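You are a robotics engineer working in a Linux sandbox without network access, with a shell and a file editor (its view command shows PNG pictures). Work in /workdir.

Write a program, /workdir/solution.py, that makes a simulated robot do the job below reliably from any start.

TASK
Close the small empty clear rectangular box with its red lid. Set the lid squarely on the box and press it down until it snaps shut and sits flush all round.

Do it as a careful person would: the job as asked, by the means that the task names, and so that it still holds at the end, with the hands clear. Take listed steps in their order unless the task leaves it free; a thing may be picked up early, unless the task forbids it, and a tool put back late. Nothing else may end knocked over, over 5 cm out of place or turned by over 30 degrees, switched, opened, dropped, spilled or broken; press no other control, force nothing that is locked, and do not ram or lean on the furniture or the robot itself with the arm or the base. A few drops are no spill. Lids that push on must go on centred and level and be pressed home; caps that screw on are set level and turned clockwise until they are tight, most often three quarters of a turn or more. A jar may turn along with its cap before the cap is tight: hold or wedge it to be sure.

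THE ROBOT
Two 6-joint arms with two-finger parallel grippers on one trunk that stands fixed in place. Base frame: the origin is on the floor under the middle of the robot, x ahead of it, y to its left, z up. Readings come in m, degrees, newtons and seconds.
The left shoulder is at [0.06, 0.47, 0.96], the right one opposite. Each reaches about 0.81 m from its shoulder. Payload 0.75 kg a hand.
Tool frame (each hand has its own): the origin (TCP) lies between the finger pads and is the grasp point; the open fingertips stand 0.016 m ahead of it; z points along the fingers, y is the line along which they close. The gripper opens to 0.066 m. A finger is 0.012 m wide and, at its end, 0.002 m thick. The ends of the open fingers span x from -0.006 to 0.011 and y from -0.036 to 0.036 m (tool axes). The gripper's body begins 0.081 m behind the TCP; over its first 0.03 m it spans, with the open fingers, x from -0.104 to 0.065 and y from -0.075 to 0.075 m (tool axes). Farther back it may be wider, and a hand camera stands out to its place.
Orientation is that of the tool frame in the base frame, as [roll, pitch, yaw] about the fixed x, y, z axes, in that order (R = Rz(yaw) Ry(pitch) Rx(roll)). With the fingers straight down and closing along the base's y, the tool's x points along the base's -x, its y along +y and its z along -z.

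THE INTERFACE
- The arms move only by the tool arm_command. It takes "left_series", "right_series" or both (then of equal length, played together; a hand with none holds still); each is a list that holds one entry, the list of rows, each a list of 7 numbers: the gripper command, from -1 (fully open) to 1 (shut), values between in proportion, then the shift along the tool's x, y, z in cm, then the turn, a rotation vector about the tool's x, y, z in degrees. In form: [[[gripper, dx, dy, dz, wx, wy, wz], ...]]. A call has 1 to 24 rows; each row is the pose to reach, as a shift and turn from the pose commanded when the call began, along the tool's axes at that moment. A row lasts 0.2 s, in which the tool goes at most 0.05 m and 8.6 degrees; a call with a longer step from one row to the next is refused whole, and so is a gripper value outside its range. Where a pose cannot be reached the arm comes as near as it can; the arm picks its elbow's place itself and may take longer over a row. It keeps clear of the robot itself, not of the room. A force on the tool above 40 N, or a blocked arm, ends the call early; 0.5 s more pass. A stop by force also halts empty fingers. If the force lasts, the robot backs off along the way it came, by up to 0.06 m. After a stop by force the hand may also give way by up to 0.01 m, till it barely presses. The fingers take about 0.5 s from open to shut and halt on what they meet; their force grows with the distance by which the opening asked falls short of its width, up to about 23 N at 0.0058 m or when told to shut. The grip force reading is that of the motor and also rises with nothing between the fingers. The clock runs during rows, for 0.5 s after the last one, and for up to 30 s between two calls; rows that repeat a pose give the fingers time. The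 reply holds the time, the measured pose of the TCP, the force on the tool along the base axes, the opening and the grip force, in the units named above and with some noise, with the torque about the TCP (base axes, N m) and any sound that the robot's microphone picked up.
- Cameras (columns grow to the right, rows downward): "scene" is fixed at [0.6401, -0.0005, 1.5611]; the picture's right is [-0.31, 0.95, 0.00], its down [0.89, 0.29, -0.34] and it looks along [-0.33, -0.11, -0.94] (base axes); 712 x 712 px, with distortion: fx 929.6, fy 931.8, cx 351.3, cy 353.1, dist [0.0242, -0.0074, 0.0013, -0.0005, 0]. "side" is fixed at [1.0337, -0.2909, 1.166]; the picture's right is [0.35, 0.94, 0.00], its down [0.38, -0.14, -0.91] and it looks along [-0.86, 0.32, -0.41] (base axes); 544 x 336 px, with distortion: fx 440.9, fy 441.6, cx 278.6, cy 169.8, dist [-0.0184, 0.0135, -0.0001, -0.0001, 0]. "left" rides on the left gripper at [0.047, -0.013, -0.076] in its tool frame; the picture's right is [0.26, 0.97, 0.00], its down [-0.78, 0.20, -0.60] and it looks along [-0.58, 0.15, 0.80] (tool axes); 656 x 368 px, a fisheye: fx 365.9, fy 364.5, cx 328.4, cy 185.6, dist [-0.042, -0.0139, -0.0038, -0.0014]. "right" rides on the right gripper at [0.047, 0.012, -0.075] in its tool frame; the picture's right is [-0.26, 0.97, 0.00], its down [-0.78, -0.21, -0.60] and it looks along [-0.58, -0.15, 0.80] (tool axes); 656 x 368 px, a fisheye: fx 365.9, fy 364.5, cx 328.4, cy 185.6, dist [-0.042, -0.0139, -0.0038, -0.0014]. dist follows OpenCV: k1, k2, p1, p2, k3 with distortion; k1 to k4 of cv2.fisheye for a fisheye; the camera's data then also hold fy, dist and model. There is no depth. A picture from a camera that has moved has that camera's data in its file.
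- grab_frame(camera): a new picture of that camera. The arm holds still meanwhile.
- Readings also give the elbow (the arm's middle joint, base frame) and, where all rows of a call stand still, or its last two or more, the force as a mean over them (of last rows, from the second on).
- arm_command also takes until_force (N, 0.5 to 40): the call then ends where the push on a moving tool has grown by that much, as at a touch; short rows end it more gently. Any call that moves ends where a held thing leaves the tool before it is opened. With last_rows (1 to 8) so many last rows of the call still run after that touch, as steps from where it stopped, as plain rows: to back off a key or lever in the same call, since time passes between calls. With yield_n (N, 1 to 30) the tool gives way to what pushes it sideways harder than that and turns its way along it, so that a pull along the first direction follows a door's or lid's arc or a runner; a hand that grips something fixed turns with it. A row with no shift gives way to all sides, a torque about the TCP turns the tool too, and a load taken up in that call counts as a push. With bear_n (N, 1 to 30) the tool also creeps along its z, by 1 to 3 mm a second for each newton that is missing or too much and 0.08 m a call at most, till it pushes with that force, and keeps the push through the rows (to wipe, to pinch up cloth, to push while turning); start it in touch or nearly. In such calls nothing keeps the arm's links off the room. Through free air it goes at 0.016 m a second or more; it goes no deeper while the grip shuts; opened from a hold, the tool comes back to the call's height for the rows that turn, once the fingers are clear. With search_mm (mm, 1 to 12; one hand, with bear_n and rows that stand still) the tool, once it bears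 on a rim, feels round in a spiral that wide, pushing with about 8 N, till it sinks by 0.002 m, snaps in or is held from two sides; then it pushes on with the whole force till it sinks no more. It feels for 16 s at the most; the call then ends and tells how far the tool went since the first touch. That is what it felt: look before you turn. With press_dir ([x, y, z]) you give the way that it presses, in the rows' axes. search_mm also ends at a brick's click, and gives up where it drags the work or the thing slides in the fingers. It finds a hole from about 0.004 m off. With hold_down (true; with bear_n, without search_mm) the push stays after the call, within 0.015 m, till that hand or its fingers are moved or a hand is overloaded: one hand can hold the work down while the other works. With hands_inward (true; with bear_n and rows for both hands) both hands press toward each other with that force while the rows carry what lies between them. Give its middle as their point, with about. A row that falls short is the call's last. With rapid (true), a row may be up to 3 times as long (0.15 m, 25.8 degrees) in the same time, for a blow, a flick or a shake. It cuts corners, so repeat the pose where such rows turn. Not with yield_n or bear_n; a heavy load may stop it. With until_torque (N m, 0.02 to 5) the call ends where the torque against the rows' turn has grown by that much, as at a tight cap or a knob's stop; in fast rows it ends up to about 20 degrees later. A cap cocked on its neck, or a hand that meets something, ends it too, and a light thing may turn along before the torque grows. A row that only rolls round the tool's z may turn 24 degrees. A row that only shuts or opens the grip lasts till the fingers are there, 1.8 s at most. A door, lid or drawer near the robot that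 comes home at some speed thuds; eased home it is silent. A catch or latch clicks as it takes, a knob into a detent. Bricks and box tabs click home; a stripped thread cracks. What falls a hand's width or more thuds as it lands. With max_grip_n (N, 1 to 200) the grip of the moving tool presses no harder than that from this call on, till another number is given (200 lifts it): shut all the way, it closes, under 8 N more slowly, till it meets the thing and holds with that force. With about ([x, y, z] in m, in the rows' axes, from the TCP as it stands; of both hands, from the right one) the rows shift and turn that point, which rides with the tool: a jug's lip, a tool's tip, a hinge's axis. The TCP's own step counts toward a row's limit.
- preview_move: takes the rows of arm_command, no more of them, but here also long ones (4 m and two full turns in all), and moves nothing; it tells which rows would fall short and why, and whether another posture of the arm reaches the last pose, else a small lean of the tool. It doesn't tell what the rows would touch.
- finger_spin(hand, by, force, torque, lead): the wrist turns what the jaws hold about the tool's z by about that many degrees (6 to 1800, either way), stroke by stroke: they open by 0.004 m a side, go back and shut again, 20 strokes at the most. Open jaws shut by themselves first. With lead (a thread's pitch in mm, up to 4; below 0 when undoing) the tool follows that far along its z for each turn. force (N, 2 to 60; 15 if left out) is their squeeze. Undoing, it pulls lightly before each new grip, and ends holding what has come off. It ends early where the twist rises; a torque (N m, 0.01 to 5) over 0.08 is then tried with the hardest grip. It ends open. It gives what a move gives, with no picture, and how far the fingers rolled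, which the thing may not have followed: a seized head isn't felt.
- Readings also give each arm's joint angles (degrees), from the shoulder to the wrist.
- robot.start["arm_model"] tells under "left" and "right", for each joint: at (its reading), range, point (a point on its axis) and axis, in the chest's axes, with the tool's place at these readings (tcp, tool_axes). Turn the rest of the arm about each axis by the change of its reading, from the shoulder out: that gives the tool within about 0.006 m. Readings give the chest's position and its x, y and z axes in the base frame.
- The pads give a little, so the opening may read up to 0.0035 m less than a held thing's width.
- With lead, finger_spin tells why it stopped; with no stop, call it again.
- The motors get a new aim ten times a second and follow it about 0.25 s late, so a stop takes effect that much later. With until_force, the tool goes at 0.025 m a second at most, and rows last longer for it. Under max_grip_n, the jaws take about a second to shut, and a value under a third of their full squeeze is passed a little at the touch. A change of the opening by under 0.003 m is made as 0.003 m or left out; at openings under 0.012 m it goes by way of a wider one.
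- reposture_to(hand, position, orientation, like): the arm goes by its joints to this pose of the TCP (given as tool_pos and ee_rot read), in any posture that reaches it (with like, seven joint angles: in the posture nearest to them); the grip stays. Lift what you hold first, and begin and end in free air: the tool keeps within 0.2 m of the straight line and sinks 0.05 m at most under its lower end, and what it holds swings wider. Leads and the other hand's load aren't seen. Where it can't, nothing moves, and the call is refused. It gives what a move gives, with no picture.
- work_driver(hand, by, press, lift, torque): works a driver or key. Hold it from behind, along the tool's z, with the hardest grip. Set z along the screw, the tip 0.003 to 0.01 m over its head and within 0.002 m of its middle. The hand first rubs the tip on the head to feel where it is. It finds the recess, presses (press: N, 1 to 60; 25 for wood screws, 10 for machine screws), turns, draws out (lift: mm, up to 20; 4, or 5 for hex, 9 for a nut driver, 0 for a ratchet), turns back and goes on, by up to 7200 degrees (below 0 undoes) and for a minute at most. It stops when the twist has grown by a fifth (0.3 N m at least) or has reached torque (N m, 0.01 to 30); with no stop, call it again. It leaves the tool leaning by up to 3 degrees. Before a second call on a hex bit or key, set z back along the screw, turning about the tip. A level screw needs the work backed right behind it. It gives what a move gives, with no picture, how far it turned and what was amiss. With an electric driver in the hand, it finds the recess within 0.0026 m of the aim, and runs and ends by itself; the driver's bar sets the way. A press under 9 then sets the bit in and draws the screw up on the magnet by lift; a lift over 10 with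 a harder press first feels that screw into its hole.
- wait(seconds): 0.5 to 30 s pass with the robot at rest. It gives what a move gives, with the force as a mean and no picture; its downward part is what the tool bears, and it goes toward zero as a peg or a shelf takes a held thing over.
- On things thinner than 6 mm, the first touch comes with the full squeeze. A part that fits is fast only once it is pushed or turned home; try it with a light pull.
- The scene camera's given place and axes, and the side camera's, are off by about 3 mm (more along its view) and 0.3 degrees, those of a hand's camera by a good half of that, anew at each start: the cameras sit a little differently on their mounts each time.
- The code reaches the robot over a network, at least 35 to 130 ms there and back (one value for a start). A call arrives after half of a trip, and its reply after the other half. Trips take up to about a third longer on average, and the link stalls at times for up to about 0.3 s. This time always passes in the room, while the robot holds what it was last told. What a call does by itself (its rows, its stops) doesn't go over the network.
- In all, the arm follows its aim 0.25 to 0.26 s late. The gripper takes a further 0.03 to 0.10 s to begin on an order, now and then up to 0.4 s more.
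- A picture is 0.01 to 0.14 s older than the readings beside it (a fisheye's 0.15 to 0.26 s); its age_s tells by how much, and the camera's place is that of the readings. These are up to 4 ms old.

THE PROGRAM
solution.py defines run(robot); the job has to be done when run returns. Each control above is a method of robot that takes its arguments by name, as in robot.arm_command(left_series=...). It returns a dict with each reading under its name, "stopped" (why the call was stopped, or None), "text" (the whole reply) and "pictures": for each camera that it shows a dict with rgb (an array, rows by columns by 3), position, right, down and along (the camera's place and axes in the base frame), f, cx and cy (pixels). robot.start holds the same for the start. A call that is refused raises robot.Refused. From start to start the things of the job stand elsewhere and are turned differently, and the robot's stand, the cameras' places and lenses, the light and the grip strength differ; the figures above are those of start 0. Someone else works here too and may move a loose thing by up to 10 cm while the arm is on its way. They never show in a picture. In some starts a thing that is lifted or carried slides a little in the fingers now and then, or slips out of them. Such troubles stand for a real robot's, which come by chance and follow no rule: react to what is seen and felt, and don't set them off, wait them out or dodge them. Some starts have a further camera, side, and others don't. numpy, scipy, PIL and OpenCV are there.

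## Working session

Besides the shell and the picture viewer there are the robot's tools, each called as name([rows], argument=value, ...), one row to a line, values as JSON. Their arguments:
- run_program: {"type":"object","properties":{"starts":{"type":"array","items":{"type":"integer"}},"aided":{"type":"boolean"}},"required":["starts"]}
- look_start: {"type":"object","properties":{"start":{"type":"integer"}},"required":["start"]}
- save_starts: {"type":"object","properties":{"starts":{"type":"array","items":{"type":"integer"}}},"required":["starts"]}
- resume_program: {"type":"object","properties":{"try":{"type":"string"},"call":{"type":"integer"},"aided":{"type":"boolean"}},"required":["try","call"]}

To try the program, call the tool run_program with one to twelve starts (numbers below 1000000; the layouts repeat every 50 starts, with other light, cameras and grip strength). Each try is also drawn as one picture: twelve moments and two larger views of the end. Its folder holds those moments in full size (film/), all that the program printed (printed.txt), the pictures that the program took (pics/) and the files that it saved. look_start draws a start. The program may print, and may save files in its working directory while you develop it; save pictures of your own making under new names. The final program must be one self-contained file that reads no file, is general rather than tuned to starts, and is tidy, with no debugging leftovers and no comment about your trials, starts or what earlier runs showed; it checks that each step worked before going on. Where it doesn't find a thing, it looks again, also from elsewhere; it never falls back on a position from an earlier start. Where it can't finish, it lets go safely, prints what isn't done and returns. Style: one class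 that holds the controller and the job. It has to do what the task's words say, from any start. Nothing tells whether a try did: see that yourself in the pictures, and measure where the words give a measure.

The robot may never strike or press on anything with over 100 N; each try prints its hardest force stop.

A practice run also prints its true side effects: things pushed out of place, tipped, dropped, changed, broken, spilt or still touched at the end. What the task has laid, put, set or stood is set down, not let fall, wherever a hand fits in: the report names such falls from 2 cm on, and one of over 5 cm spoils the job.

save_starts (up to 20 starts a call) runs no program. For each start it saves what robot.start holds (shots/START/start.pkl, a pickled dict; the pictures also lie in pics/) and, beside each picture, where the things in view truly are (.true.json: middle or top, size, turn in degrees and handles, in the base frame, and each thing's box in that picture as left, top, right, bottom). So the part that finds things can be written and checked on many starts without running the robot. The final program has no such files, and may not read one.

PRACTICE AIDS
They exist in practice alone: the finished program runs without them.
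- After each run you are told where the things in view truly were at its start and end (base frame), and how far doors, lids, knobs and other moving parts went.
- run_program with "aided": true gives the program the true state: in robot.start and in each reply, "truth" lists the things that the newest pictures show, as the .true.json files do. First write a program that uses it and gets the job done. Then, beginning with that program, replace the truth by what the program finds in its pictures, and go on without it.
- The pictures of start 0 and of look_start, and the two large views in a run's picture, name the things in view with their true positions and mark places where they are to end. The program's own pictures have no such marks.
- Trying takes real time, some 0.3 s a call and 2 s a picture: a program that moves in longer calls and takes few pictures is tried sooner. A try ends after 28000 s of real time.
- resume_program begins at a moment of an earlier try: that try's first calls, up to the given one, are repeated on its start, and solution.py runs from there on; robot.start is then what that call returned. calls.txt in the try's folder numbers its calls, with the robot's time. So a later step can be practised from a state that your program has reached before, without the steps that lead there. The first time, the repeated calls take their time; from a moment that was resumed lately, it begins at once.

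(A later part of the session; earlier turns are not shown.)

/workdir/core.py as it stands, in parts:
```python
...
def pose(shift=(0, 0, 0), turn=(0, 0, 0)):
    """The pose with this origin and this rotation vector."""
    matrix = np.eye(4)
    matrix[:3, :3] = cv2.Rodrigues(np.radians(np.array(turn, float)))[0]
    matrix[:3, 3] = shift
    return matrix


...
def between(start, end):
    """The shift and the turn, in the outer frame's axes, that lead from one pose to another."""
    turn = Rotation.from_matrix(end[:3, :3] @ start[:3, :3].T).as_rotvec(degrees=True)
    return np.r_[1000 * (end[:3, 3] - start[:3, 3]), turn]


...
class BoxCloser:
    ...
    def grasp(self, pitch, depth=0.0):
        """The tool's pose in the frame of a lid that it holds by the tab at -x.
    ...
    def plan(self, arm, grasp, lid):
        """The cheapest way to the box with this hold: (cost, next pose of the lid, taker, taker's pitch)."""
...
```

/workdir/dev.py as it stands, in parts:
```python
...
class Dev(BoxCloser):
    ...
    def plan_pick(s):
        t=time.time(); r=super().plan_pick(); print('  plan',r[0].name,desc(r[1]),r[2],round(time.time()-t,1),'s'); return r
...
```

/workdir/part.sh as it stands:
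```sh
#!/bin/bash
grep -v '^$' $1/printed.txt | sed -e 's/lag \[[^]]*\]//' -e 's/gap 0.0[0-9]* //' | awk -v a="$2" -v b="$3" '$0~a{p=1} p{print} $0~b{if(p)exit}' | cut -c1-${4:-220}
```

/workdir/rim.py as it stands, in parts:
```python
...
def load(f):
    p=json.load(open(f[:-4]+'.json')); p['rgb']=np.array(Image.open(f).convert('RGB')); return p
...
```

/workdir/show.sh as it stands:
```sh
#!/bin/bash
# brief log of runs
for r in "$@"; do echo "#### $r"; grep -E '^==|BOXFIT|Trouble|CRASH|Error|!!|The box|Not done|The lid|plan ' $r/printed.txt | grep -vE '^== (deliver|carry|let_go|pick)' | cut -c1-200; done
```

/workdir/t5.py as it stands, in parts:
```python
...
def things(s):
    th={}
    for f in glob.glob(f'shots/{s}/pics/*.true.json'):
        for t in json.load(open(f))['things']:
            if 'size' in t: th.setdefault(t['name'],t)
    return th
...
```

View /workdir/start0/pics/000_scene.png

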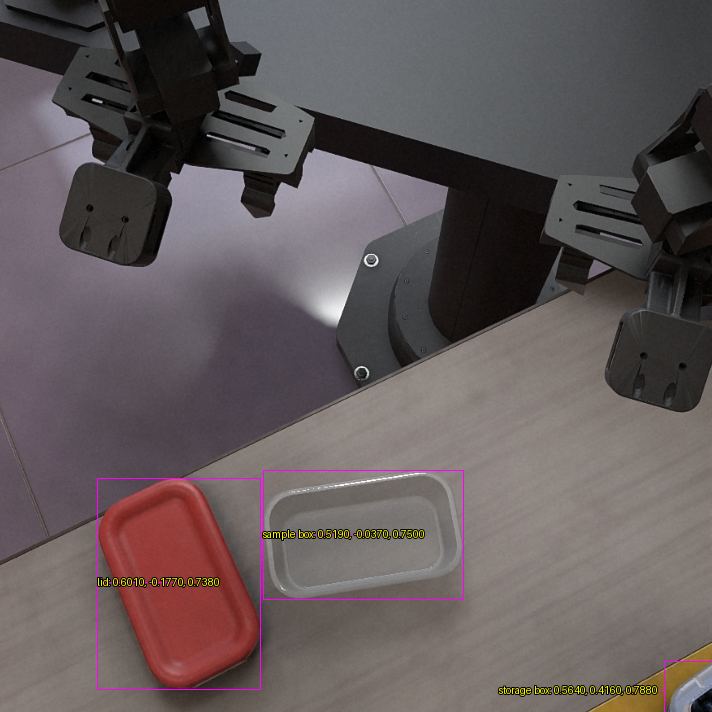

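```bash
cd /workdir; ./show.sh runs/016_start2 runs/016_start7 | cut -c1-220; ls runs/016_start7 runs/016_start7/pics; cat mont.py
```

```text
#### runs/016_start2
== survey call 0 t 0.0
  plan right [ 0.4628 -0.1818  0.7336] rpy [ 0.   0.  44.8] 30 0.0 s
== take call 4 t 6.0 right [ 0.4628 -0.1818  0.7336] rpy [ 0.   0.  44.8] 30 0 0.004
== put call 18 t 26.3 right [0.4564 0.0554 0.7763] rpy [-0.  -0.  38.1]
   !! 19 stopped in row 9 (right hand): the held thing left the tool; the commanded pose is now the measured one
Trouble: the right arm was stopped: stopped in row 9 (right hand): the held thing left the tool; the commanded pose is now the measured one
== recover call 19 t 29.2
== survey call 21 t 33.1
  plan right [ 0.4355 -0.1944  0.7336] rpy [ 0.   0.  50.3] 30 0.0 s
== take call 25 t 38.3 right [ 0.4355 -0.1944  0.7336] rpy [ 0.   0.  50.3] 30 0 0.004
== put call 39 t 57.4 right [0.4564 0.0554 0.7764] rpy [-0.  -0.  38.1]
  BOXFIT right wide share 0.98 d [-5.2  1.4  5.1  0.7  3.4  0.6] rel [ 9.3 -3.1 58.2 -3.1  1.2 -1.4] true [ 7.2  1.5 56.8] yaw 0.0 tilt 5
  BOXFIT right near share 0.92 d [ 3.4 -1.1 -0.7  0.2 -0.1 -0.1] rel [12.3 -0.4 29.9 -1.2 -0.9 -1.1] true [11.8  2.6 25.8] yaw 1.0 tilt 2
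== survey call 61 t 90.1
== press call 64 t 96.5
Trouble: the lid does not snap
== recover call 83 t 129.4
== survey call 85 t 133.4
  plan right [0.4602 0.0545 0.7815] rpy [-8.6 -1.4 38.7] 30 1.5 s
== take call 89 t 139.0 right [0.4602 0.0545 0.7815] rpy [-8.6 -1.4 38.7] 30 0.002 0.002
== put call 105 t 162.8 right [0.4546 0.0557 0.7764] rpy [ 0.   0.  38.7]
  BOXFIT right wide share 0.96 d [ 9.1 -1.2  1.3  1.6 -0.9  0.4] rel [ 3.3  6.1 69.1 -0.8  0.7 -1.3] true [ 5.5  8.2 68.3] yaw -1.0 tilt 2
  BOXFIT right near share 0.94 d [ 0.5 -0.9 -0.8 -0.  -0.1  0. ] rel [14.3  0.9 28.1  0.1  1.   0.5] true [15.7  1.1 27. ] yaw 1.0 tilt 1
== survey call 121 t 184.7
  plan right [0.467  0.0587 0.7849] rpy [-5.9  7.5 39.1] 30 1.3 s
== take call 125 t 191.1 right [0.467  0.0587 0.7849] rpy [-5.9  7.5 39.1] 30 0.002 0.002
== put call 140 t 212.9 right [0.4641 0.0536 0.7764] rpy [ 0.   0.  39.1]
  BOXFIT right wide share 0.96 d [-3.8 -0.   1.6  0.4  1.   0. ] rel [ 8.9 -1.6 68.7 -1.  -0.4  0.1] true [ 7.3 -0.2 68.6] yaw 0.0 tilt 1
  BOXFIT right near share 0.94 d [ 1.9 -0.4 -0.7  0.  -0.  -0.1] rel [13.1  0.1 33.6 -0.5 -1.9 -0.7] true [12.4  1.8 30.6] yaw 0.0 tilt 0
  BOXFIT right near share 0.94 d [ 0.2 -0.2  0.4  0.  -0.  -0.1] rel [13.4  1.9 25.9  0.4  1.6  0.9] true [12.4  1.8 25.6] yaw 1.0 tilt 2
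  BOXFIT right near share 0.91 d [-0.6 -0.1  0.1 -0.  -0.1 -0. ] rel [14.6 -3.3 31.1 -0.8 -1.9 -1.5] true [13.5 -1.6 28.6] yaw 0.0 tilt 1
== survey call 162 t 240.7
== press call 165 t 247.1
Trouble: the lid does not snap
== recover call 182 t 277.5
== survey call 184 t 281.5
  plan right [0.4645 0.0488 0.7816] rpy [-8.3 -1.1 39.6] 30 0.6 s
== take call 188 t 287.1 right [0.4645 0.0488 0.7816] rpy [-8.3 -1.1 39.6] 30 0.002 0.002
== put call 204 t 309.9 right [0.4619 0.0529 0.7764] rpy [ 0.  0. 39.]
  BOXFIT right wide share 0.98 d [ 7.5 -3.5 -0.1  1.  -1.6  0.9] rel [ 6.1  4.1 69.6 -0.7  0.5 -1.9] true [ 8.7  6.  67.3] yaw -1.0 tilt 3
  BOXFIT right near share 0.97 d [ 0.3 -1.  -0.4  0.  -0.  -0. ] rel [14.8  2.2 28.2  0.4  1.7  0.9] true [17.   2.1 26. ] yaw 1.0 tilt 3
== survey call 222 t 334.7
  plan right [0.4724 0.0545 0.7864] rpy [-5.5  7.2 39.3] 30 0.5 s
== take call 226 t 341.1 right [0.4724 0.0545 0.7864] rpy [-5.5  7.2 39.3] 30 0.002 0.002
== put call 240 t 360.5 right [0.4697 0.0484 0.7764] rpy [ 0.   0.  39.8]
  BOXFIT right wide share 0.94 d [-3.9  0.9  1.5  1.6  1.3  0.1] rel [10.1 -0.3 67.1 -2.   0.2  0.1] true [ 9.3  1.1 67.5] yaw 0.0 tilt 1
  BOXFIT right near share 0.92 d [ 1.1 -0.8 -0.3 -0.4 -0.4  0.3] rel [15.1 -0.9 32.7 -0.2 -2.  -1.4] true [14.9  1.3 30.5] yaw 0.0 tilt 1
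  BOXFIT right near share 0.97 d [ 0.4  0.2  0.5 -0.1 -0.2  0.1] rel [13.8  2.3 26.2  1.2  1.4  0.9] true [13.4  2.4 25.4] yaw 1.0 tilt 2
  BOXFIT right near share 0.86 d [-0.6 -0.4  0.5 -0.  -0.  -0. ] rel [13.9 -1.9 31.  -0.9 -2.  -1.5] true [12.9  0.3 28.5] yaw 0.0 tilt 0
== survey call 262 t 388.4
== press call 265 t 394.8
   !! 277 heard: snap
== survey call 278 t 418.4
The box is shut.
#### runs/016_start7
== survey call 0 t 0.0
  plan right [ 0.3549 -0.1036  0.7272] rpy [ 0.   0.  -0.1] 30 0.9 s
== take call 4 t 6.1 right [ 0.3549 -0.1036  0.7272] rpy [ 0.   0.  -0.1] 30 0 0.004
   !! 6 right hand out of reach, approached as far as the arm can: row 7 (row 7: the arm would meet the robot's body; short by 0.004 m and 0.0 degrees)
Trouble: the lid is not where it was
== recover call 7 t 17.0
== survey call 9 t 21.0
  plan right [ 0.3551 -0.1037  0.7272] rpy [ 0.  0. -0.] 30 1.0 s
== take call 13 t 28.3 right [ 0.3551 -0.1037  0.7272] rpy [ 0.  0. -0.] 30 0 0.004
Trouble: the lid is not where it was
== recover call 16 t 38.4
== survey call 18 t 42.5
  plan right [ 0.3547 -0.1035  0.7272] rpy [ 0.   0.  -0.1] 30 0.9 s
== take call 22 t 49.8 right [ 0.3547 -0.1035  0.7272] rpy [ 0.   0.  -0.1] 30 0 0.004
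Trouble: the lid is not where it was
== recover call 25 t 59.9
== survey call 27 t 63.9
  plan right [ 0.355  -0.1036  0.7272] rpy [ 0.   0.  -0.1] 30 0.9 s
== take call 31 t 71.2 right [ 0.355  -0.1036  0.7272] rpy [ 0.   0.  -0.1] 30 0 0.004
Trouble: the lid is not where it was
== recover call 34 t 81.2
== survey call 36 t 85.3
  plan right [ 0.3549 -0.1036  0.7272] rpy [ 0.   0.  -0.1] 30 0.9 s
== take call 40 t 92.6 right [ 0.3549 -0.1036  0.7272] rpy [ 0.   0.  -0.1] 30 0 0.004
Trouble: the lid is not where it was
== recover call 43 t 102.6
== survey call 45 t 106.7
  plan right [ 0.3548 -0.1035  0.7272] rpy [ 0.   0.  -0.1] 30 0.9 s
== take call 49 t 113.9 right [ 0.3548 -0.1035  0.7272] rpy [ 0.   0.  -0.1] 30 0 0.004
Trouble: the lid is not where it was
== recover call 52 t 124.0
== survey call 54 t 128.0
  plan right [ 0.355  -0.1036  0.7272] rpy [ 0.   0.  -0.1] 30 0.9 s
== take call 58 t 135.3 right [ 0.355  -0.1036  0.7272] rpy [ 0.   0.  -0.1] 30 0 0.004
Trouble: the lid is not where it was
Not done: the lid has not snapped onto the box.
runs/016_start7:
calls.txt
film
film.png
pics
printed.txt
rec.pkl
solution.py

runs/016_start7/pics:
000_left.json
000_left.png
000_right.json
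000_right.png
000_scene.json
000_scene.png
000_side.json
000_side.png
004_scene.json
004_scene.png
005_scene.json
005_scene.png
009_right.json
009_right.png
016_scene.json
016_scene.png
017_scene.json
017_scene.png
021_right.json
021_right.png
028_scene.json
028_scene.png
029_scene.json
029_scene.png
033_right.json
033_right.png
040_scene.json
040_scene.png
041_scene.json
041_scene.png
045_right.json
045_right.png
052_scene.json
052_scene.png
053_scene.json
053_scene.png
057_right.json
057_right.png
064_scene.json
064_scene.png
065_scene.json
065_scene.png
069_right.json
069_right.png
076_scene.json
076_scene.png
077_scene.json
077_scene.png
081_right.json
081_right.png
import sys, cv2, numpy as np
def mont(files, out, cols, size=None, labels=None):
    ims=[cv2.imread(f) if isinstance(f,str) else f for f in files]
    if size: ims=[cv2.resize(i,(size,int(size*i.shape[0]/i.shape[1])),interpolation=cv2.INTER_AREA if size<i.shape[1] else cv2.INTER_CUBIC) for i in ims]
    h=max(i.shape[0] for i in ims); w=max(i.shape[1] for i in ims)
    rows=(len(ims)+cols-1)//cols
    M=np.zeros((rows*h,cols*w,3),np.uint8)
    for k,i in enumerate(ims):
        i=np.ascontiguousarray(i)
        if labels: cv2.putText(i,str(labels[k]),(4,16),0,0.5,(0,255,255),1)
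        M[k//cols*h:k//cols*h+i.shape[0],k%cols*w:k%cols*w+i.shape[1]]=i
    cv2.imwrite(out,M)
if __name__=='__main__':
    mont(sys.argv[4:],sys.argv[1],int(sys.argv[2]),int(sys.argv[3]),[f.split('/')[-1][:-4] for f in sys.argv[4:]])
```

```bash
cd /workdir; ls runs/016_start12/pics | grep png | tr '\n' ' '; python mont.py v/a.png 3 560 $(ls runs/016_start12/pics/*.png | grep -v '/000_' | grep -v scene | head -12); ./part.sh runs/016_start12 '== take' '== press' 250
```

```text
000_left.png 000_right.png 000_scene.png 000_side.png 004_scene.png 005_scene.png 009_right.png 011_right.png 013_right.png 018_right.png 021_right.png 022_right.png 024_right.png 027_right.png 029_right.png 030_scene.png 033_right.png 041_right.png 051_scene.png 055_right.png 074_scene.png == take call 4 t 5.8 right [ 0.5322 -0.1074  0.7271] rpy [ 0.  0. 45.] 26 0 0.004
    5 r err [-2.1 -0.4 -1.3 -0.   0.  -0.2] q [ 33.   9. 108.   8.  39. -17.] F [-10.2, -7.4, -0.1]   box [0.371, 0.052, 0.75] -78.0 t0 lid [0.53, -0.106, 0.738] -135.0 t0
    6 r err [ 0.6 -1.2  0.6  0.4 -0.2 -0. ] q [ 33.  24. 115.  20.  16. -30.] F [2.7, 1.2, 5.8]   box [0.371, 0.052, 0.75] -78.0 t0 lid [0.53, -0.106, 0.738] -135.0 t0
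  [7] lid right share 0.95 [ 0.5311 -0.1054  0.7294] rpy [ 0.6  0.3 44.7] d [-1.1  1.9  2.4  0.2  0.6 -0.3]  box [0.371, 0.052, 0.75] -78.0 t0 lid [0.53, -0.106, 0.738] -135.0 t0
    8 r err [-1.2  0.2 -0.8  0.  -0.3  0.2] q [ 34.  33. 109.  22.  14. -31.] F [-8.9, -5.4, 5.8]  
  [9] lid right share 0.92 [ 0.5321 -0.1071  0.7276] rpy [ 0.1 -0.5 45. ] d [-0.1  0.2  0.6  0.4 -0.3  0. ]  box [0.371, 0.052, 0.75] -78.0 t0 lid [0.53, -0.106, 0.738] -135.0 t0
    10 r err [ 1.1  0.6  0.3 -0.1 -0.1  0.2] q [ 34.  38. 105.  24.  13. -33.] F [-8.7, -6.8, 7.1]  
  [11] lid right share 0.69 [ 0.5329 -0.1071  0.7278] rpy [-0.1 -1.  44.6] d [ 0.7  0.3  0.7  0.6 -0.8 -0.4]  box [0.371, 0.052, 0.75] -78.0 t0 lid [0.53, -0.106, 0.738] -135.0 t0
    12 r err [-0.1  0.6  0.4  0.1  0.  -0.1] q [ 34.  39. 105.  27.  11. -35.] F [2.1, 0.8, 3.9]  
    13 r err [-3.1 -3.3  0.1  0.1  1.1 -0.7] q [ 34.  39. 103.  25.  13. -32.] F [-22.8, -16.1, 17.5]   box [0.371, 0.052, 0.75] -78.0 t0 lid [0.53, -0.106, 0.738] -135.0 t0
  [15] lid right share 0.64 [ 0.5344 -0.1084  0.7267] rpy [ 0.7  0.9 46.7] d [-3.3  1.7 -0.2 -0.3  0.2  2.8]  box [0.371, 0.052, 0.75] -78.0 t0 lid [0.533, -0.107, 0.739] -133.0 t1
  held: tip front [-83.6   0.6  -5.9] rot [ -0.5 -26.4  -2.8] gap 0.049
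    16 r err [-1.3  0.4  0.4  0.2 -0.1  0.1] q [ 34.  37. 104.  23.  14. -30.] F [9.7, 6.5, -10.1]  
  [17] lid right share 0.71 [ 0.5326 -0.1076  0.7418] rpy [ 0.6  1.2 46.9] d [-0.3  0.2 -0.6 -0.4  0.2  0.1]  box [0.371, 0.052, 0.75] -78.0 t0 lid [0.531, -0.106, 0.754] -133.0 t1
  held: tip front [-83.5   0.3  -5.9] rot [ -0.4 -26.9  -2.9] gap 0.049
== deliver call 17 t 25.8 right
  [18] lid right share 0.70 [ 0.5325 -0.1076  0.7418] rpy [ 0.6  1.2 47. ] d [-0.1  0.   0.  -0.  -0.   0.1]  box [0.371, 0.052, 0.75] -78.0 t0 lid [0.531, -0.106, 0.754] -133.0 t1
  held: tip front [-83.5   0.3  -5.9] rot [ -0.4 -26.9  -2.9] gap 0.049
== put call 18 t 25.8 right [0.3705 0.0523 0.772 ] rpy [ -0.    0.  102.6]
== carry call 18 t 25.8 right [0.3688 0.0601 0.842 ] rpy [ -0.    0.  102.6]
    19 r err [-0.2 -1.  -0.6 -0.1  0.5 -0.2] q [ 34.  26. 104.  13.  24. -20.] F [5.5, 2.8, -5.6]   box [0.371, 0.052, 0.75] -78.0 t0 lid [0.531, -0.107, 0.838] -134.0 t1
  [20] lid right share 0.49 [ 0.5327 -0.109   0.8262] rpy [ 0.2  0.1 46.6] d [ 0.1 -0.1  0.4  0.2 -0.2 -0.2]  box [0.371, 0.052, 0.75] -78.0 t0 lid [0.531, -0.107, 0.839] -134.0 t1
  [20] lid right share 0.47 [ 0.5336 -0.109   0.8279] rpy [ 0.  -1.6 46.2] d [ 1.  -0.1  2.1  1.3 -1.5 -0.6]  box [0.371, 0.052, 0.75] -78.0 t0 lid [0.531, -0.107, 0.839] -134.0 t1
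  held: tip front [-83.5   0.2  -5.9] rot [ -0.3 -26.6  -2.8] gap 0.049
    21 r err [ 0.5 -3.3 -2.6 -0.4  0.  -0.3] q [ 39.  27.  99.  28.  33. -53.] F [-10.2, -7.7, 2.6]   box [0.371, 0.052, 0.75] -78.0 t0 lid [0.45, -0.026, 0.843] -106.0 t0
  [22] lid right share 0.58 [ 0.4516 -0.0273  0.8308] rpy [-0.2  0.7 74.5] d [ 0.1 -0.1 -0.6 -0.4  0.   0. ]  box [0.371, 0.052, 0.75] -78.0 t0 lid [0.45, -0.026, 0.843] -106.0 t0
  held: tip front [-83.4   0.4  -5.8] rot [ -0.3 -27.   -2.8] gap 0.049
    23 r err [ 1.3 -4.3 -3.5 -0.8  0.  -0.4] q [ 45.  36.  82.  30.  49. -71.] F [-11.7, -12.5, 1.8]   box [0.371, 0.052, 0.75] -78.0 t0 lid [0.368, 0.056, 0.849] -78.0 t0
  [24] lid right share 0.69 [0.3704 0.0549 0.8375] rpy [  0.4   0.8 102.4] d [-0.2 -0.8  0.2 -0.1  0.2  0.2]  box [0.371, 0.052, 0.75] -78.0 t0 lid [0.368, 0.056, 0.849] -78.0 t0
  held: tip front [-82.7   0.3  -6.1] rot [ -0.5 -27.   -3. ] gap 0.049
  [25] lid scene share 0.83 [0.367  0.0549 0.843 ] rpy [  2.6  -1.1 101.9] d [-3.4 -0.   5.6  1.5  2.6 -0.5]  box [0.371, 0.052, 0.75] -78.0 t0 lid [0.368, 0.056, 0.849] -78.0 t0
    26 r err [ 1.6 -3.8 -3.5 -0.7 -0.  -0.6] q [ 46.  36.  82.  27.  48. -69.] F [-6.9, -7.6, 3.0]  
    27 r err [ 1.  -1.3 -1.2 -0.4 -0.1 -0.1] q [ 46.  36.  82.  27.  48. -69.] F [1.2, 0.4, -6.6]  
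  [28] lid right share 0.66 [0.37   0.0591 0.8404] rpy [  0.    0.6 102.4] d [ 0.1  0.3  0.2 -0.1  0.  -0.1]  box [0.371, 0.052, 0.75] -78.0 t0 lid [0.371, 0.06, 0.846] -77.0 t3
  held: tip front [-83.    0.3  -6.5] rot [ -0.5 -27.1  -2.9] gap 0.049
  BOXFIT right wide share 0.96 d [-3.8 -1.   1.9 -1.2  1.8  0.5] rel [ 6.  -2.7 66.7 -2.  -0.2 -0.7] true [ 6.9  0.5 65.6] yaw 1.0 tilt 3
    29 r err [ 0.5 -0.7 -1.1 -0.3 -0.5  0.2] q [ 47.  41.  80.  28.  46. -71.] F [-10.9, -12.5, 3.4]  
    30 r err [ 1.1 -0.7 -1.2 -0.2 -0.4  0. ] q [ 47.  41.  80.  28.  46. -71.] F [-10.3, -10.1, 2.4]  
    31 r err [1.4 1.5 3.6 0.1 0.  0.2] q [ 47.  41.  79.  29.  48. -71.] F [-3.8, -2.4, -6.6]  
    32 r err [ 2.4  0.8  2.   0.2 -0.3 -0.1] q [ 47.  41.  80.  29.  47. -71.] F [12.8, 12.2, -4.6]  
    33 r err [-1.1 -0.4 -1.6 -0.  -0.1 -0.1] q [ 47.  41.  81.  29.  46. -71.] F [5.5, 5.0, -6.2]  
  [34] lid right share 0.68 [0.3636 0.0647 0.801 ] rpy [  1.9   0.9 103.1] d [-0.  -0.5  0.  -0.1 -0.   0.1]  box [0.371, 0.052, 0.75] -78.0 t0 lid [0.365, 0.066, 0.806] -77.0 t2
  held: tip front [-82.5   0.3  -6.6] rot [ -0.5 -27.2  -3. ] gap 0.049
  BOXFIT right near share 0.97 d [ 1.   0.9 -1.6 -0.   0.3 -0.2] rel [12.7  2.5 28.9 -0.4  0.2  0.2] true [14.7  3.8 25.5] yaw 1.0 tilt 2
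    35 r err [ 0.4  0.8  0.1  0.2  0.1 -0.2] q [ 45.  41.  82.  30.  46. -73.] F [13.7, 14.1, -6.5]  
    36 r err [ 0.4  0.7  0.2  0.2  0.1 -0.2] q [ 45.  41.  82.  30.  46. -73.] F [11.7, 12.8, -6.8]  
    37 r err [ 1.5  0.8  5.8  0.6 -0.1 -0.2] q [ 45.  43.  83.  32.  44. -75.] F [-0.3, -1.9, 10.7]   box [0.371, 0.053, 0.751] -77.0 t0 lid [0.37, 0.053, 0.79] -77.0 t1
== let_go call 37 t 52.3 right
    39 r err [ 0.3 -0.4  0.8 -0.1  0.1  0.1] q [ 43.  39.  86.  32.  45. -77.] F [10.9, 12.3, -8.1]   box [0.371, 0.053, 0.75] -77.0 t0 lid [0.37, 0.054, 0.785] -77.0 t4
== survey call 39 t 56.9
    40 r err [-2.  -2.2 -1.7 -0.3  0.5 -0. ] q [ 43.  28.  79.  25.  62. -66.] F [0.5, 0.0, -7.9]   box [0.371, 0.053, 0.75] -77.0 t0 lid [0.37, 0.054, 0.785] -77.0 t4
    41 r err [-3.1  1.4  3.8  1.1 -0.9  0. ] q [  4. -17. 115.  -1.  82.   4.] F [11.8, 1.8, 2.3]   box [0.371, 0.053, 0.75] -77.0 t0
  [42] lid scene share 0.99 [0.3698 0.0528 0.7784] rpy [  3.1   1.1 103. ] d [-0.2 -1.2 -0.2 -1.7  2.8  0.9]  box [0.371, 0.053, 0.75] -77.0 t0
== press call 42 t 63.2
```

View /workdir/v/a.png

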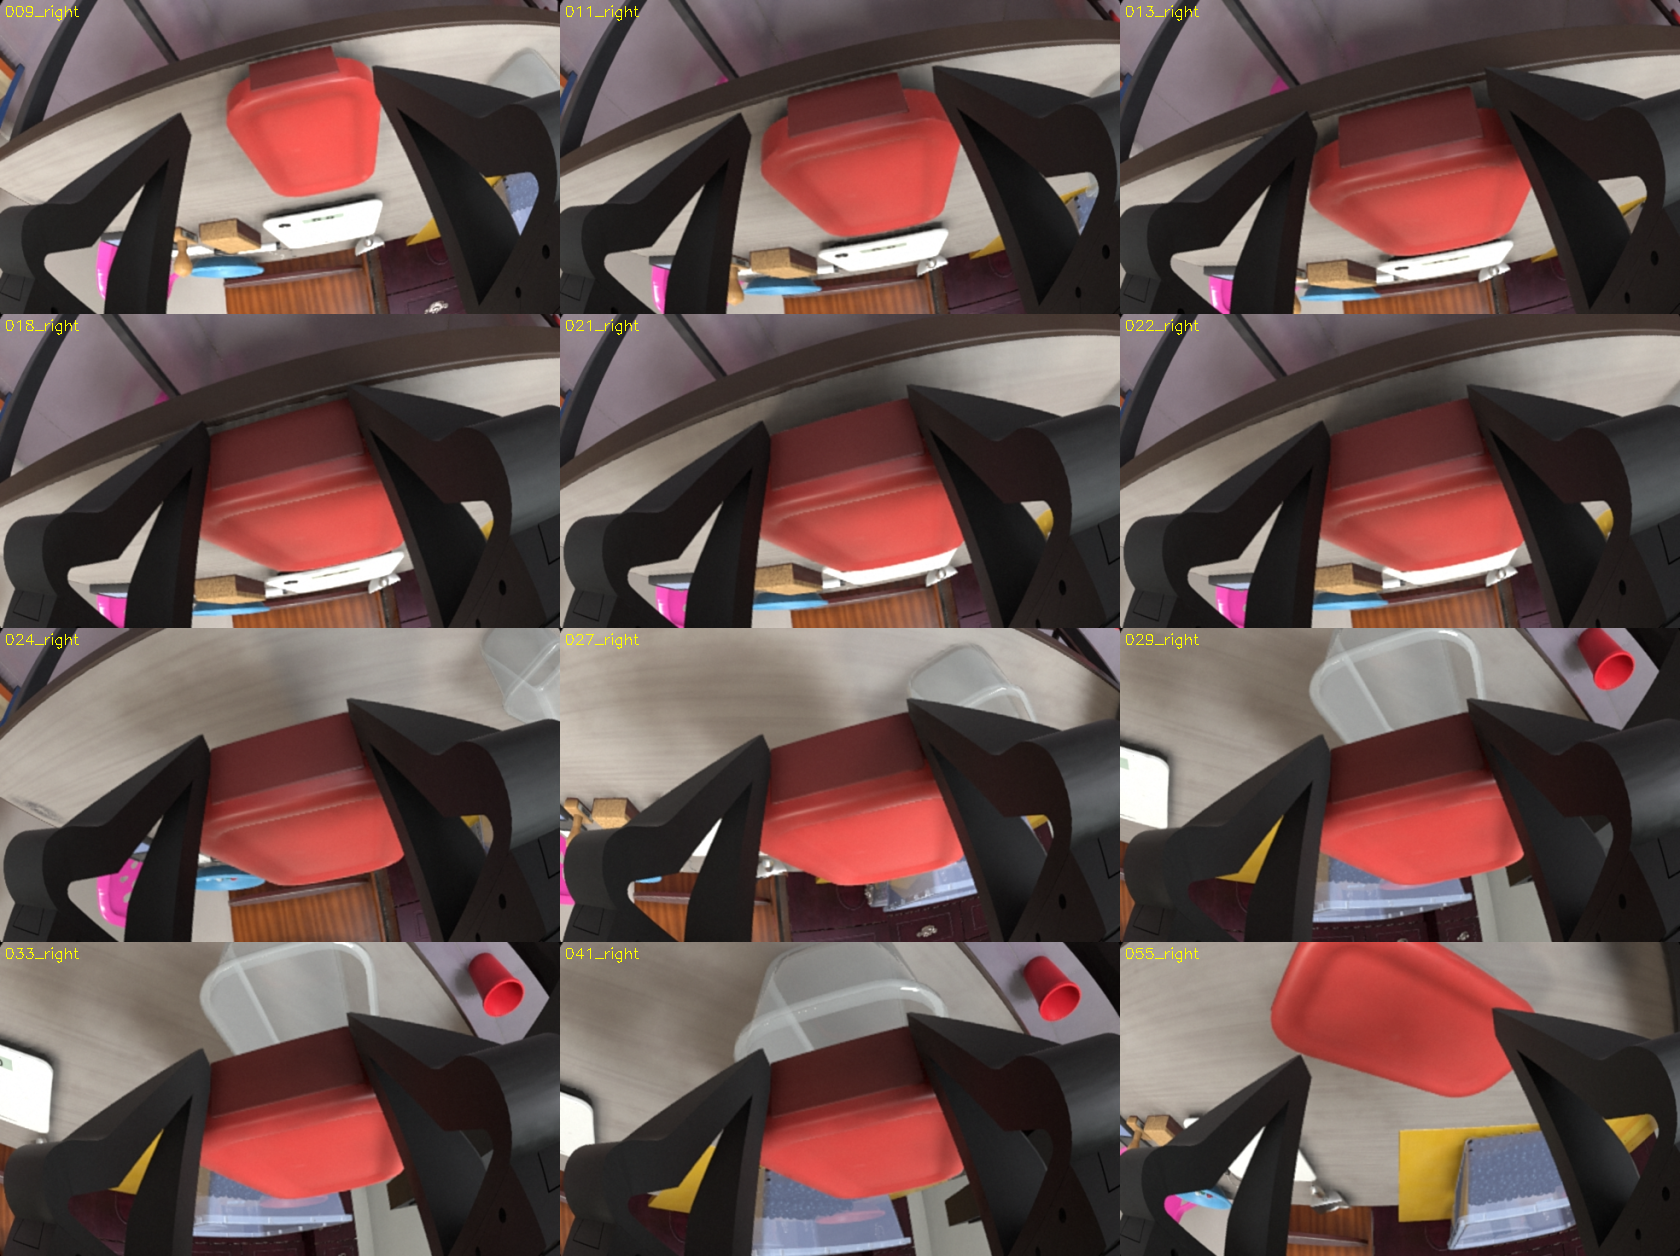

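```bash
cd /workdir; cat > t23.py <<'E'
from dev import *; from t5 import things
class R:
    Refused=Exception
    def __init__(s,d): s.start=d
for s in range(30):
    d=pickle.load(open(f'shots/{s}/start.pkl','rb')); b=BoxCloser(R(d)); th=things(s)
    L=pose([*th['lid']['centre'][:2],0.73],[0,0,th['lid']['yaw']]); B=pose([*th['sample box']['centre'][:2],0.772],[0,0,th['sample box']['yaw']])
    b.table=0.72; b.lid,b.box=L,B
    arm,l,pitch=b.plan_pick(); c,g,tk,p2=b.plan(arm,b.grasp(pitch),l)
    hd=lambda T:round(np.degrees(np.arctan2(T[1,0],T[0,0])))
    print(s,'lid',L[:2,3],hd(l),'box',B[:2,3],hd(B),'sh',np.round(b.arms[0].points[1],3),arm.name,pitch,round(c,1),'->',hd(g),tk and (tk.name,p2,np.round(g[:2,3],2)),'side' in d['pictures'])
E
python t23.py
```

```text
0 lid [ 0.601 -0.177] 45 box [ 0.519 -0.037] -63 sh [ 0.06 -0.47  0.96] right 30 3.1 -> 100 ('left', 30, array([ 0.53, -0.05])) True
1 lid [ 0.53  -0.177] 45 box [ 0.439 -0.046] 126 sh [ 0.06 -0.47  0.96] right 26 1.0 -> 126 None True
2 lid [ 0.46  -0.177] 45 box [0.453 0.059] -142 sh [ 0.06 -0.47  0.96] right 30 0.8 -> 38 None True
3 lid [ 0.53  -0.177] 45 box [0.397 0.04 ] -22 sh [ 0.06 -0.47  0.96] right 26 3.9 -> 100 ('left', 30, array([0.41, 0.02])) True
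4 lid [ 0.53  -0.177] 45 box [0.434 0.05 ] 34 sh [ 0.06 -0.47  0.96] right 26 0.6 -> 34 None True
5 lid [ 0.495 -0.141] 45 box [ 0.396 -0.027] -31 sh [ 0.06 -0.47  0.96] right 22 1.1 -> -31 None True
6 lid [ 0.53  -0.177] 45 box [0.438 0.038] 132 sh [ 0.06 -0.47  0.96] right 26 4.5 -> 80 ('left', 26, array([0.45, 0.02])) True
7 lid [ 0.35 -0.1 ] 0 box [0.346 0.11 ] -106 sh [ 0.06 -0.47  0.96] right 30 1.1 -> 74 None True
8 lid [ 0.53  -0.177] 45 box [0.395 0.025] -36 sh [ 0.06 -0.47  0.96] right 26 3.8 -> 100 ('left', 30, array([ 0.45, -0.06])) True
9 lid [ 0.495 -0.141] 45 box [0.367 0.142] 69 sh [ 0.06 -0.47  0.96] right 22 0.4 -> 69 None True
10 lid [ 0.495 -0.141] 45 box [0.346 0.156] -89 sh [ 0.06 -0.47  0.96] right 22 0.5 -> 91 None True
11 lid [ 0.53  -0.106] 45 box [0.355 0.127] -87 sh [ 0.06 -0.47  0.96] right 26 0.4 -> 93 None True
12 lid [ 0.53  -0.106] 45 box [0.371 0.052] -78 sh [ 0.06 -0.47  0.96] right 26 0.4 -> 102 None True
13 lid [ 0.53  -0.106] 45 box [0.395 0.043] -139 sh [ 0.06 -0.47  0.96] right 26 0.3 -> 41 None True
14 lid [ 0.35 -0.1 ] 0 box [0.336 0.082] -12 sh [ 0.06 -0.47  0.96] right 30 7.2 -> 100 ('left', 30, array([ 0.35, -0.05])) True
15 lid [ 0.53  -0.177] 45 box [0.419 0.07 ] 152 sh [ 0.06 -0.47  0.96] right 26 3.9 -> 100 ('left', 30, array([ 0.46, -0.03])) True
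16 lid [ 0.53  -0.177] 45 box [ 0.485 -0.038] 59 sh [ 0.06 -0.47  0.96] right 26 0.6 -> 59 None True
17 lid [ 0.53  -0.177] 45 box [0.37  0.093] 126 sh [ 0.06 -0.47  0.96] right 30 5.9 -> 126 None True
18 lid [ 0.495 -0.141] 45 box [0.397 0.093] 150 sh [ 0.06 -0.47  0.96] right 22 3.7 -> 100 ('left', 30, array([ 0.47, -0.07])) True
19 lid [ 0.566 -0.141] 45 box [0.465 0.116] 150 sh [ 0.06 -0.47  0.96] right 26 4.1 -> 80 ('left', 26, array([0.51, 0.01])) True
20 lid [ 0.53  -0.177] 45 box [0.39  0.107] 179 sh [ 0.06 -0.47  0.96] right 26 4.0 -> 120 ('left', 30, array([ 0.49, -0.09])) True
21 lid [ 0.53  -0.177] 45 box [ 0.386 -0.031] -58 sh [ 0.06 -0.47  0.96] right 26 0.9 -> 122 None True
22 lid [ 0.53  -0.106] 45 box [0.415 0.105] 164 sh [ 0.06 -0.47  0.96] right 26 3.6 -> 100 ('left', 30, array([ 0.5 , -0.04])) True
23 lid [ 0.53  -0.177] 45 box [0.525 0.013] 43 sh [ 0.06 -0.47  0.96] right 26 0.6 -> 43 None True
24 lid [ 0.566 -0.141] 45 box [0.416 0.078] 58 sh [ 0.06 -0.47  0.96] right 26 0.0 -> 58 None True
25 lid [ 0.35 -0.1 ] 0 box [0.354 0.097] 35 sh [ 0.06 -0.47  0.96] right 30 1.1 -> 35 None True
26 lid [ 0.566 -0.141] 45 box [0.396 0.051] -170 sh [ 0.06 -0.47  0.96] right 26 0.1 -> 10 None True
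27 lid [ 0.53  -0.106] 45 box [0.359 0.059] -51 sh [ 0.06 -0.47  0.96] right 26 1.7 -> 129 None True
28 lid [ 0.53  -0.106] 45 box [0.418 0.185] -42 sh [ 0.06 -0.47  0.96] right 26 8.1 -> 100 ('left', 22, array([ 0.5 , -0.02])) True
29 lid [ 0.53  -0.177] 45 box [0.366 0.083] -72 sh [ 0.06 -0.47  0.96] right 26 0.8 -> 108 None True
```

```bash
cd /workdir; python mont.py v/a.png 2 700 shots/7/pics/000_scene.png runs/016_start7/pics/009_right.png shots/7/pics/000_side.png runs/016_start7/film/$(ls runs/016_start7/film | sed -n 2p); ls shots/7/pics runs/016_start7/film; grep -n "preview" t*.py lib.py ctl.py | head
```

```text
runs/016_start7/film:
00_0s.png
01_9s.png
02_28s.png
03_42s.png
04_51s.png
05_71s.png
06_79s.png
07_93s.png
08_107s.png
09_122s.png
10_135s.png
11_145s.png

shots/7/pics:
000_left.json
000_left.png
000_left.true.json
000_right.json
000_right.png
000_right.true.json
000_scene.json
000_scene.png
000_scene.true.json
000_side.json
000_side.png
000_side.true.json
```

View /workdir/v/a.png

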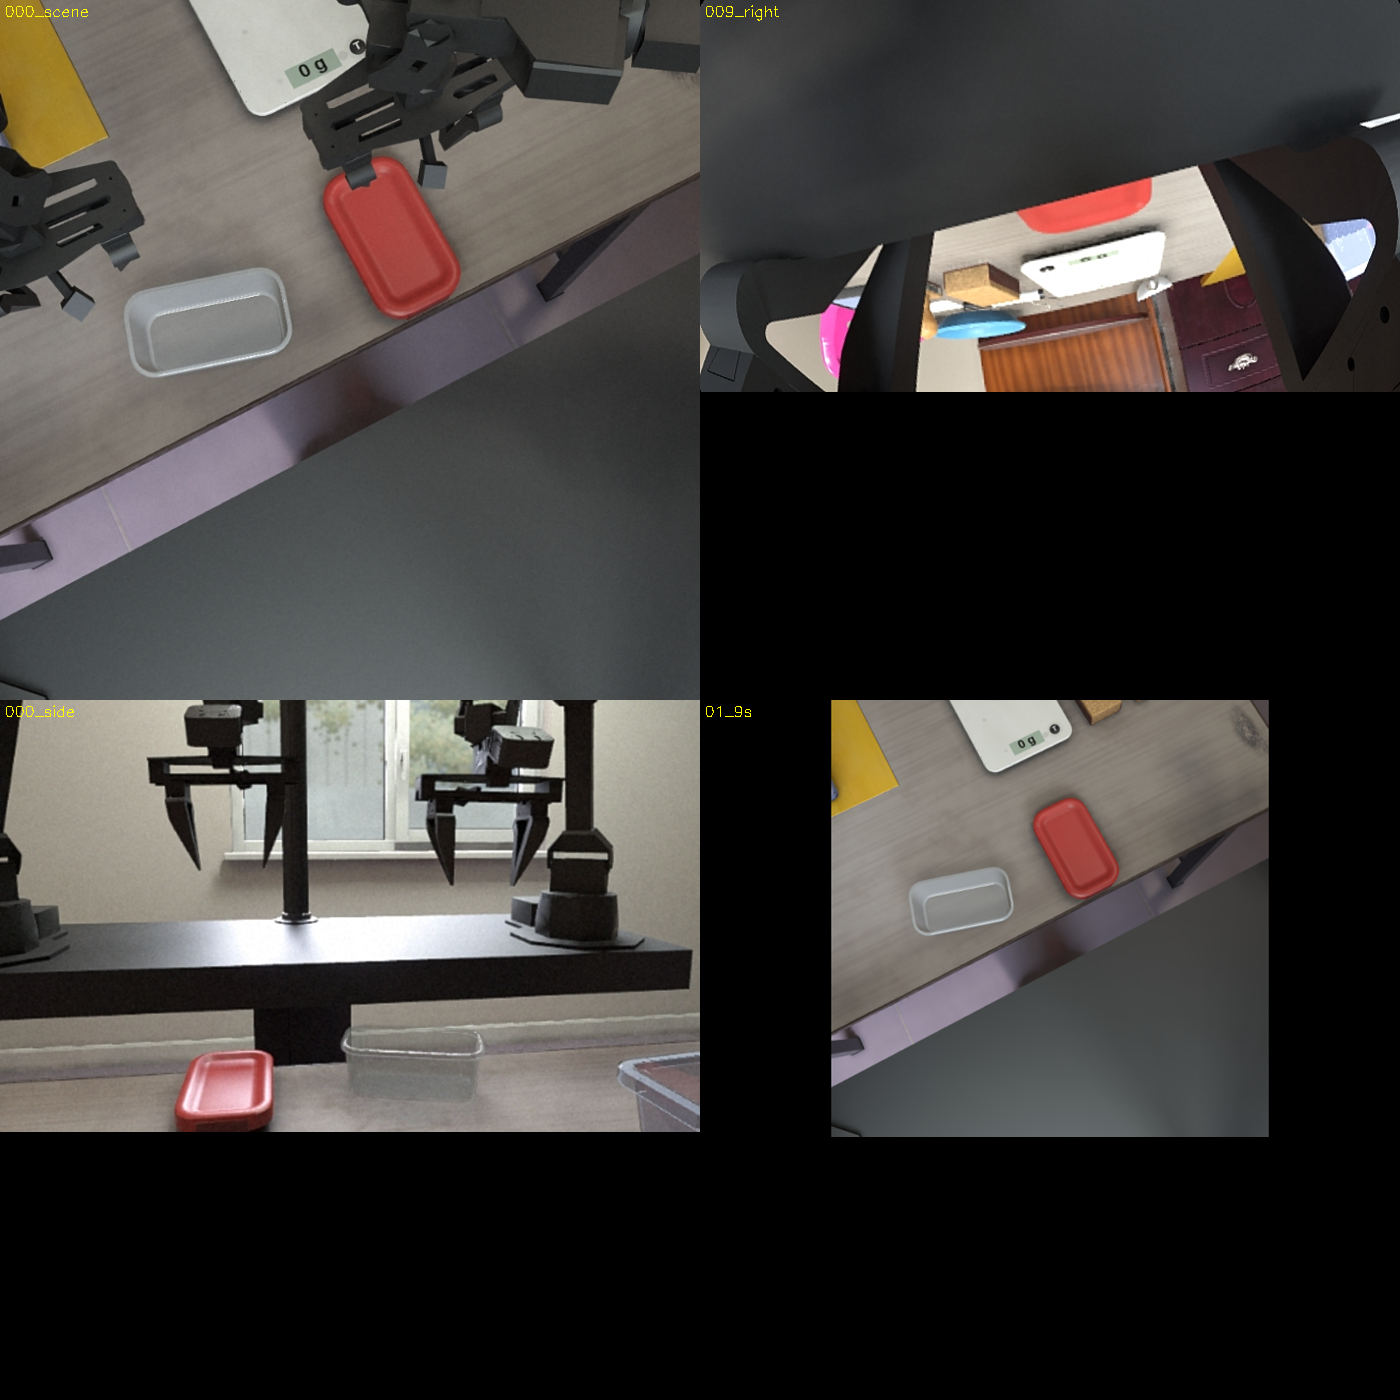

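```bash
cd /workdir; cp solution.py stub.py; cat > solution.py <<'E'
import sys; sys.path.insert(0,'/workdir')
from dev import *
def run(robot):
    b=BoxCloser(robot); arm=b.arms[0]
    first=True
    for pitch in (14,22,30,40):
      for z in (0.735,0.75,0.77,0.79,0.81,0.83,0.86,0.89):
        xs=np.arange(0.33,0.10,-0.01)
        rows=[pose((x,-0.1,z))@pose(turn=(0,-pitch,0))@b.DOWN for x in xs]
        steps=[between(np.eye(4),inv(arm.aim)@r)/[10,10,10,1,1,1] for r in rows]
        r=robot.preview_move(right_series=[[[-1,*s.tolist()] for s in steps]])
        print(pitch,z,r['text'][:700] if first else r['text'][:260].replace('\n',' | ')); first=False
    print('\n'*3000)
E
```

```text
(no output)
```

run_program(starts=[7], aided=true)

```text
start 7: the program ran to its end; ended at 4 s after 32 calls; force stops 0; side effects: none; picture: runs/017_start7/film.png
truly, at the start (base frame, m): sample box middle [0.346, 0.11, 0.75], turned -106.0 degrees; lid middle [0.35, -0.1, 0.738], turned 180.0 degrees; kitchen scale tare button middle [0.559, -0.17, 0.739], slid to -0.0 (shut 0.0, open 0.002); kitchen scale middle [0.645, -0.115, 0.729], turned -90.0 degrees; sanding block middle [0.6, -0.265, 0.735], turned -178.0 degrees; rubber stamp middle [0.575, -0.345, 0.759], turned 180.0 degrees
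truly, at the end (base frame, m): sample box middle [0.346, 0.11, 0.75], turned -106.0 degrees; lid middle [0.35, -0.1, 0.738], turned 180.0 degrees; kitchen scale tare button middle [0.559, -0.17, 0.739], slid to -0.0 (shut 0.0, open 0.002); kitchen scale middle [0.645, -0.115, 0.729], turned -90.0 degrees; sanding block middle [0.6, -0.265, 0.735], turned -178.0 degrees; rubber stamp middle [0.575, -0.345, 0.759], turned 180.0 degrees
truly, parts that move: kitchen scale tare button slides from 0 (shut) to 2 (open) mm: -0 at the start, -0 to -0 on the way, -0 at the end
```

```bash
cd /workdir; cp stub.py solution.py; grep -v '^$' runs/017*/printed.txt
```

```text
14 0.735 right hand would fall short: row 9, 10, 11, 12, 13, 14, 15, 16, 17, 18, 19, 20, 21, 22, 23 (row 9: the arm would meet the robot's body; short by 0.008 m and 0.0 degrees; no clear posture reaches the last pose from here)
14 0.75 right hand would fall short: row 9, 10, 11, 12, 13, 14, 15, 16, 17, 18, 19, 20, 21, 22, 23 (row 9: the arm would meet the robot's body; short by 0.009 m and 0.0 degrees; no clear posture reaches the last pose from here)
14 0.77 right hand would fall short: row 10, 11, 12, 13, 14, 15, 16, 17, 18, 19, 20, 21, 22, 23 (row 10: the arm would meet the robot's body; short by 0.011 m and 0.0 degrees; no clear posture reaches the last pose from here)
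14 0.79 right hand would fall short: row 14, 15, 16, 17, 18, 19, 20, 21, 22, 23 (row 14: the arm would meet the robot's body; short by 0.012 m and 0.0 degrees; no clear posture reaches the last pose from here)
14 0.81 right hand would fall short: row 15, 16, 17, 18, 19, 20, 21, 22, 23 (row 15: the arm would meet the robot's body; short by 0.007 m and 0.0 degrees; no clear posture reaches the last pose from here)
14 0.83 right hand would fall short: row 16, 17, 18, 19, 20, 21, 22, 23 (row 16: the arm would meet the robot's body; short by 0.007 m and 0.0 degrees; no clear posture reaches the last pose from here)
14 0.86 every row is in reach
14 0.89 every row is in reach
22 0.735 right hand would fall short: row 8, 9, 10, 11, 12, 13, 14, 15, 16, 17, 18, 19, 20, 21, 22, 23 (row 8: the arm would meet the robot's body; short by 0.006 m and 0.0 degrees; no clear posture reaches the last pose from here)
22 0.75 right hand would fall short: row 8, 9, 10, 11, 12, 13, 14, 15, 16, 17, 18, 19, 20, 21, 22, 23 (row 8: the arm would meet the robot's body; short by 0.006 m and 0.0 degrees; no clear posture reaches the last pose from here)
22 0.77 right hand would fall short: row 8, 9, 10, 11, 12, 13, 14, 15, 16, 17, 18, 19, 20, 21, 22, 23 (row 8: the arm would meet the robot's body; short by 0.006 m and 0.0 degrees; no clear posture reaches the last pose from here)
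22 0.79 right hand would fall short: row 13, 14, 15, 16, 17, 18, 19, 20, 21, 22, 23 (row 13: the arm would meet the robot's body; short by 0.011 m and 0.0 degrees; no clear posture reaches the last pose from here)
22 0.81 right hand would fall short: row 15, 16, 17, 18, 19, 20, 21, 22, 23 (row 15: the arm would meet the robot's body; short by 0.011 m and 0.0 degrees; no clear posture reaches the last pose from here)
22 0.83 right hand would fall short: row 16, 17, 18, 19, 20, 21, 22, 23 (row 16: the arm would meet the robot's body; short by 0.007 m and 0.0 degrees; no clear posture reaches the last pose from here)
22 0.86 every row is in reach
22 0.89 every row is in reach
30 0.735 right hand would fall short: row 8, 9, 10, 11, 12, 13, 14, 15, 16, 17, 18, 19, 20, 21, 22, 23 (row 8: the arm would meet the robot's body; short by 0.012 m and 0.0 degrees; no clear posture reaches the last pose from here)
30 0.75 right hand would fall short: row 8, 9, 10, 11, 12, 13, 14, 15, 16, 17, 18, 19, 20, 21, 22, 23 (row 8: the arm would meet the robot's body; short by 0.013 m and 0.0 degrees; no clear posture reaches the last pose from here)
30 0.77 right hand would fall short: row 8, 9, 10, 11, 12, 13, 14, 15, 16, 17, 18, 19, 20, 21, 22, 23 (row 8: the arm would meet the robot's body; short by 0.013 m and 0.0 degrees; no clear posture reaches the last pose from here)
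30 0.79 right hand would fall short: row 8, 9, 10, 11, 12, 13, 14, 15, 16, 17, 18, 19, 20, 21, 22, 23 (row 8: the arm would meet the robot's body; short by 0.01 m and 0.0 degrees; no clear posture reaches the last pose from here)
30 0.81 right hand would fall short: row 14, 15, 16, 17, 18, 19, 20, 21, 22, 23 (row 14: the arm would meet the robot's body; short by 0.008 m and 0.0 degrees; no clear posture reaches the last pose from here)
30 0.83 right hand would fall short: row 16, 17, 18, 19, 20, 21, 22, 23 (row 16: the arm would meet the robot's body; short by 0.008 m and 0.0 degrees; no clear posture reaches the last pose from here)
30 0.86 every row is in reach
30 0.89 every row is in reach
40 0.735 right hand would fall short: row 4, 5, 6, 7, 8, 9, 10, 11, 12, 13, 14, 15, 16, 17, 18, 19, 20, 21, 22, 23 (row 4: the arm would meet the robot's body; short by 0.007 m and 0.0 degrees; no clear posture reaches the last pose from here)
40 0.75 right hand would fall short: row 7, 8, 9, 10, 11, 12, 13, 14, 15, 16, 17, 18, 19, 20, 21, 22, 23 (row 7: the arm would meet the robot's body; short by 0.007 m and 0.0 degrees; no clear posture reaches the last pose from here)
40 0.77 right hand would fall short: row 7, 8, 9, 10, 11, 12, 13, 14, 15, 16, 17, 18, 19, 20, 21, 22, 23 (row 7: the arm would meet the robot's body; short by 0.007 m and 0.0 degrees; no clear posture reaches the last pose from here)
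40 0.79 right hand would fall short: row 7, 8, 9, 10, 11, 12, 13, 14, 15, 16, 17, 18, 19, 20, 21, 22, 23 (row 7: the arm would meet the robot's body; short by 0.007 m and 0.0 degrees; no clear posture reaches the last pose from here)
40 0.81 right hand would fall short: row 8, 9, 10, 11, 12, 13, 14, 15, 16, 17, 18, 19, 20, 21, 22, 23 (row 8: the arm would meet the robot's body; short by 0.006 m and 0.0 degrees; no clear posture reaches the last pose from here)
40 0.83 right hand would fall short: row 16, 17, 18, 19, 20, 21, 22, 23 (row 16: the arm would meet the robot's body; short by 0.012 m and 0.0 degrees; no clear posture reaches the last pose from here)
40 0.86 every row is in reach
40 0.89 every row is in reach
```

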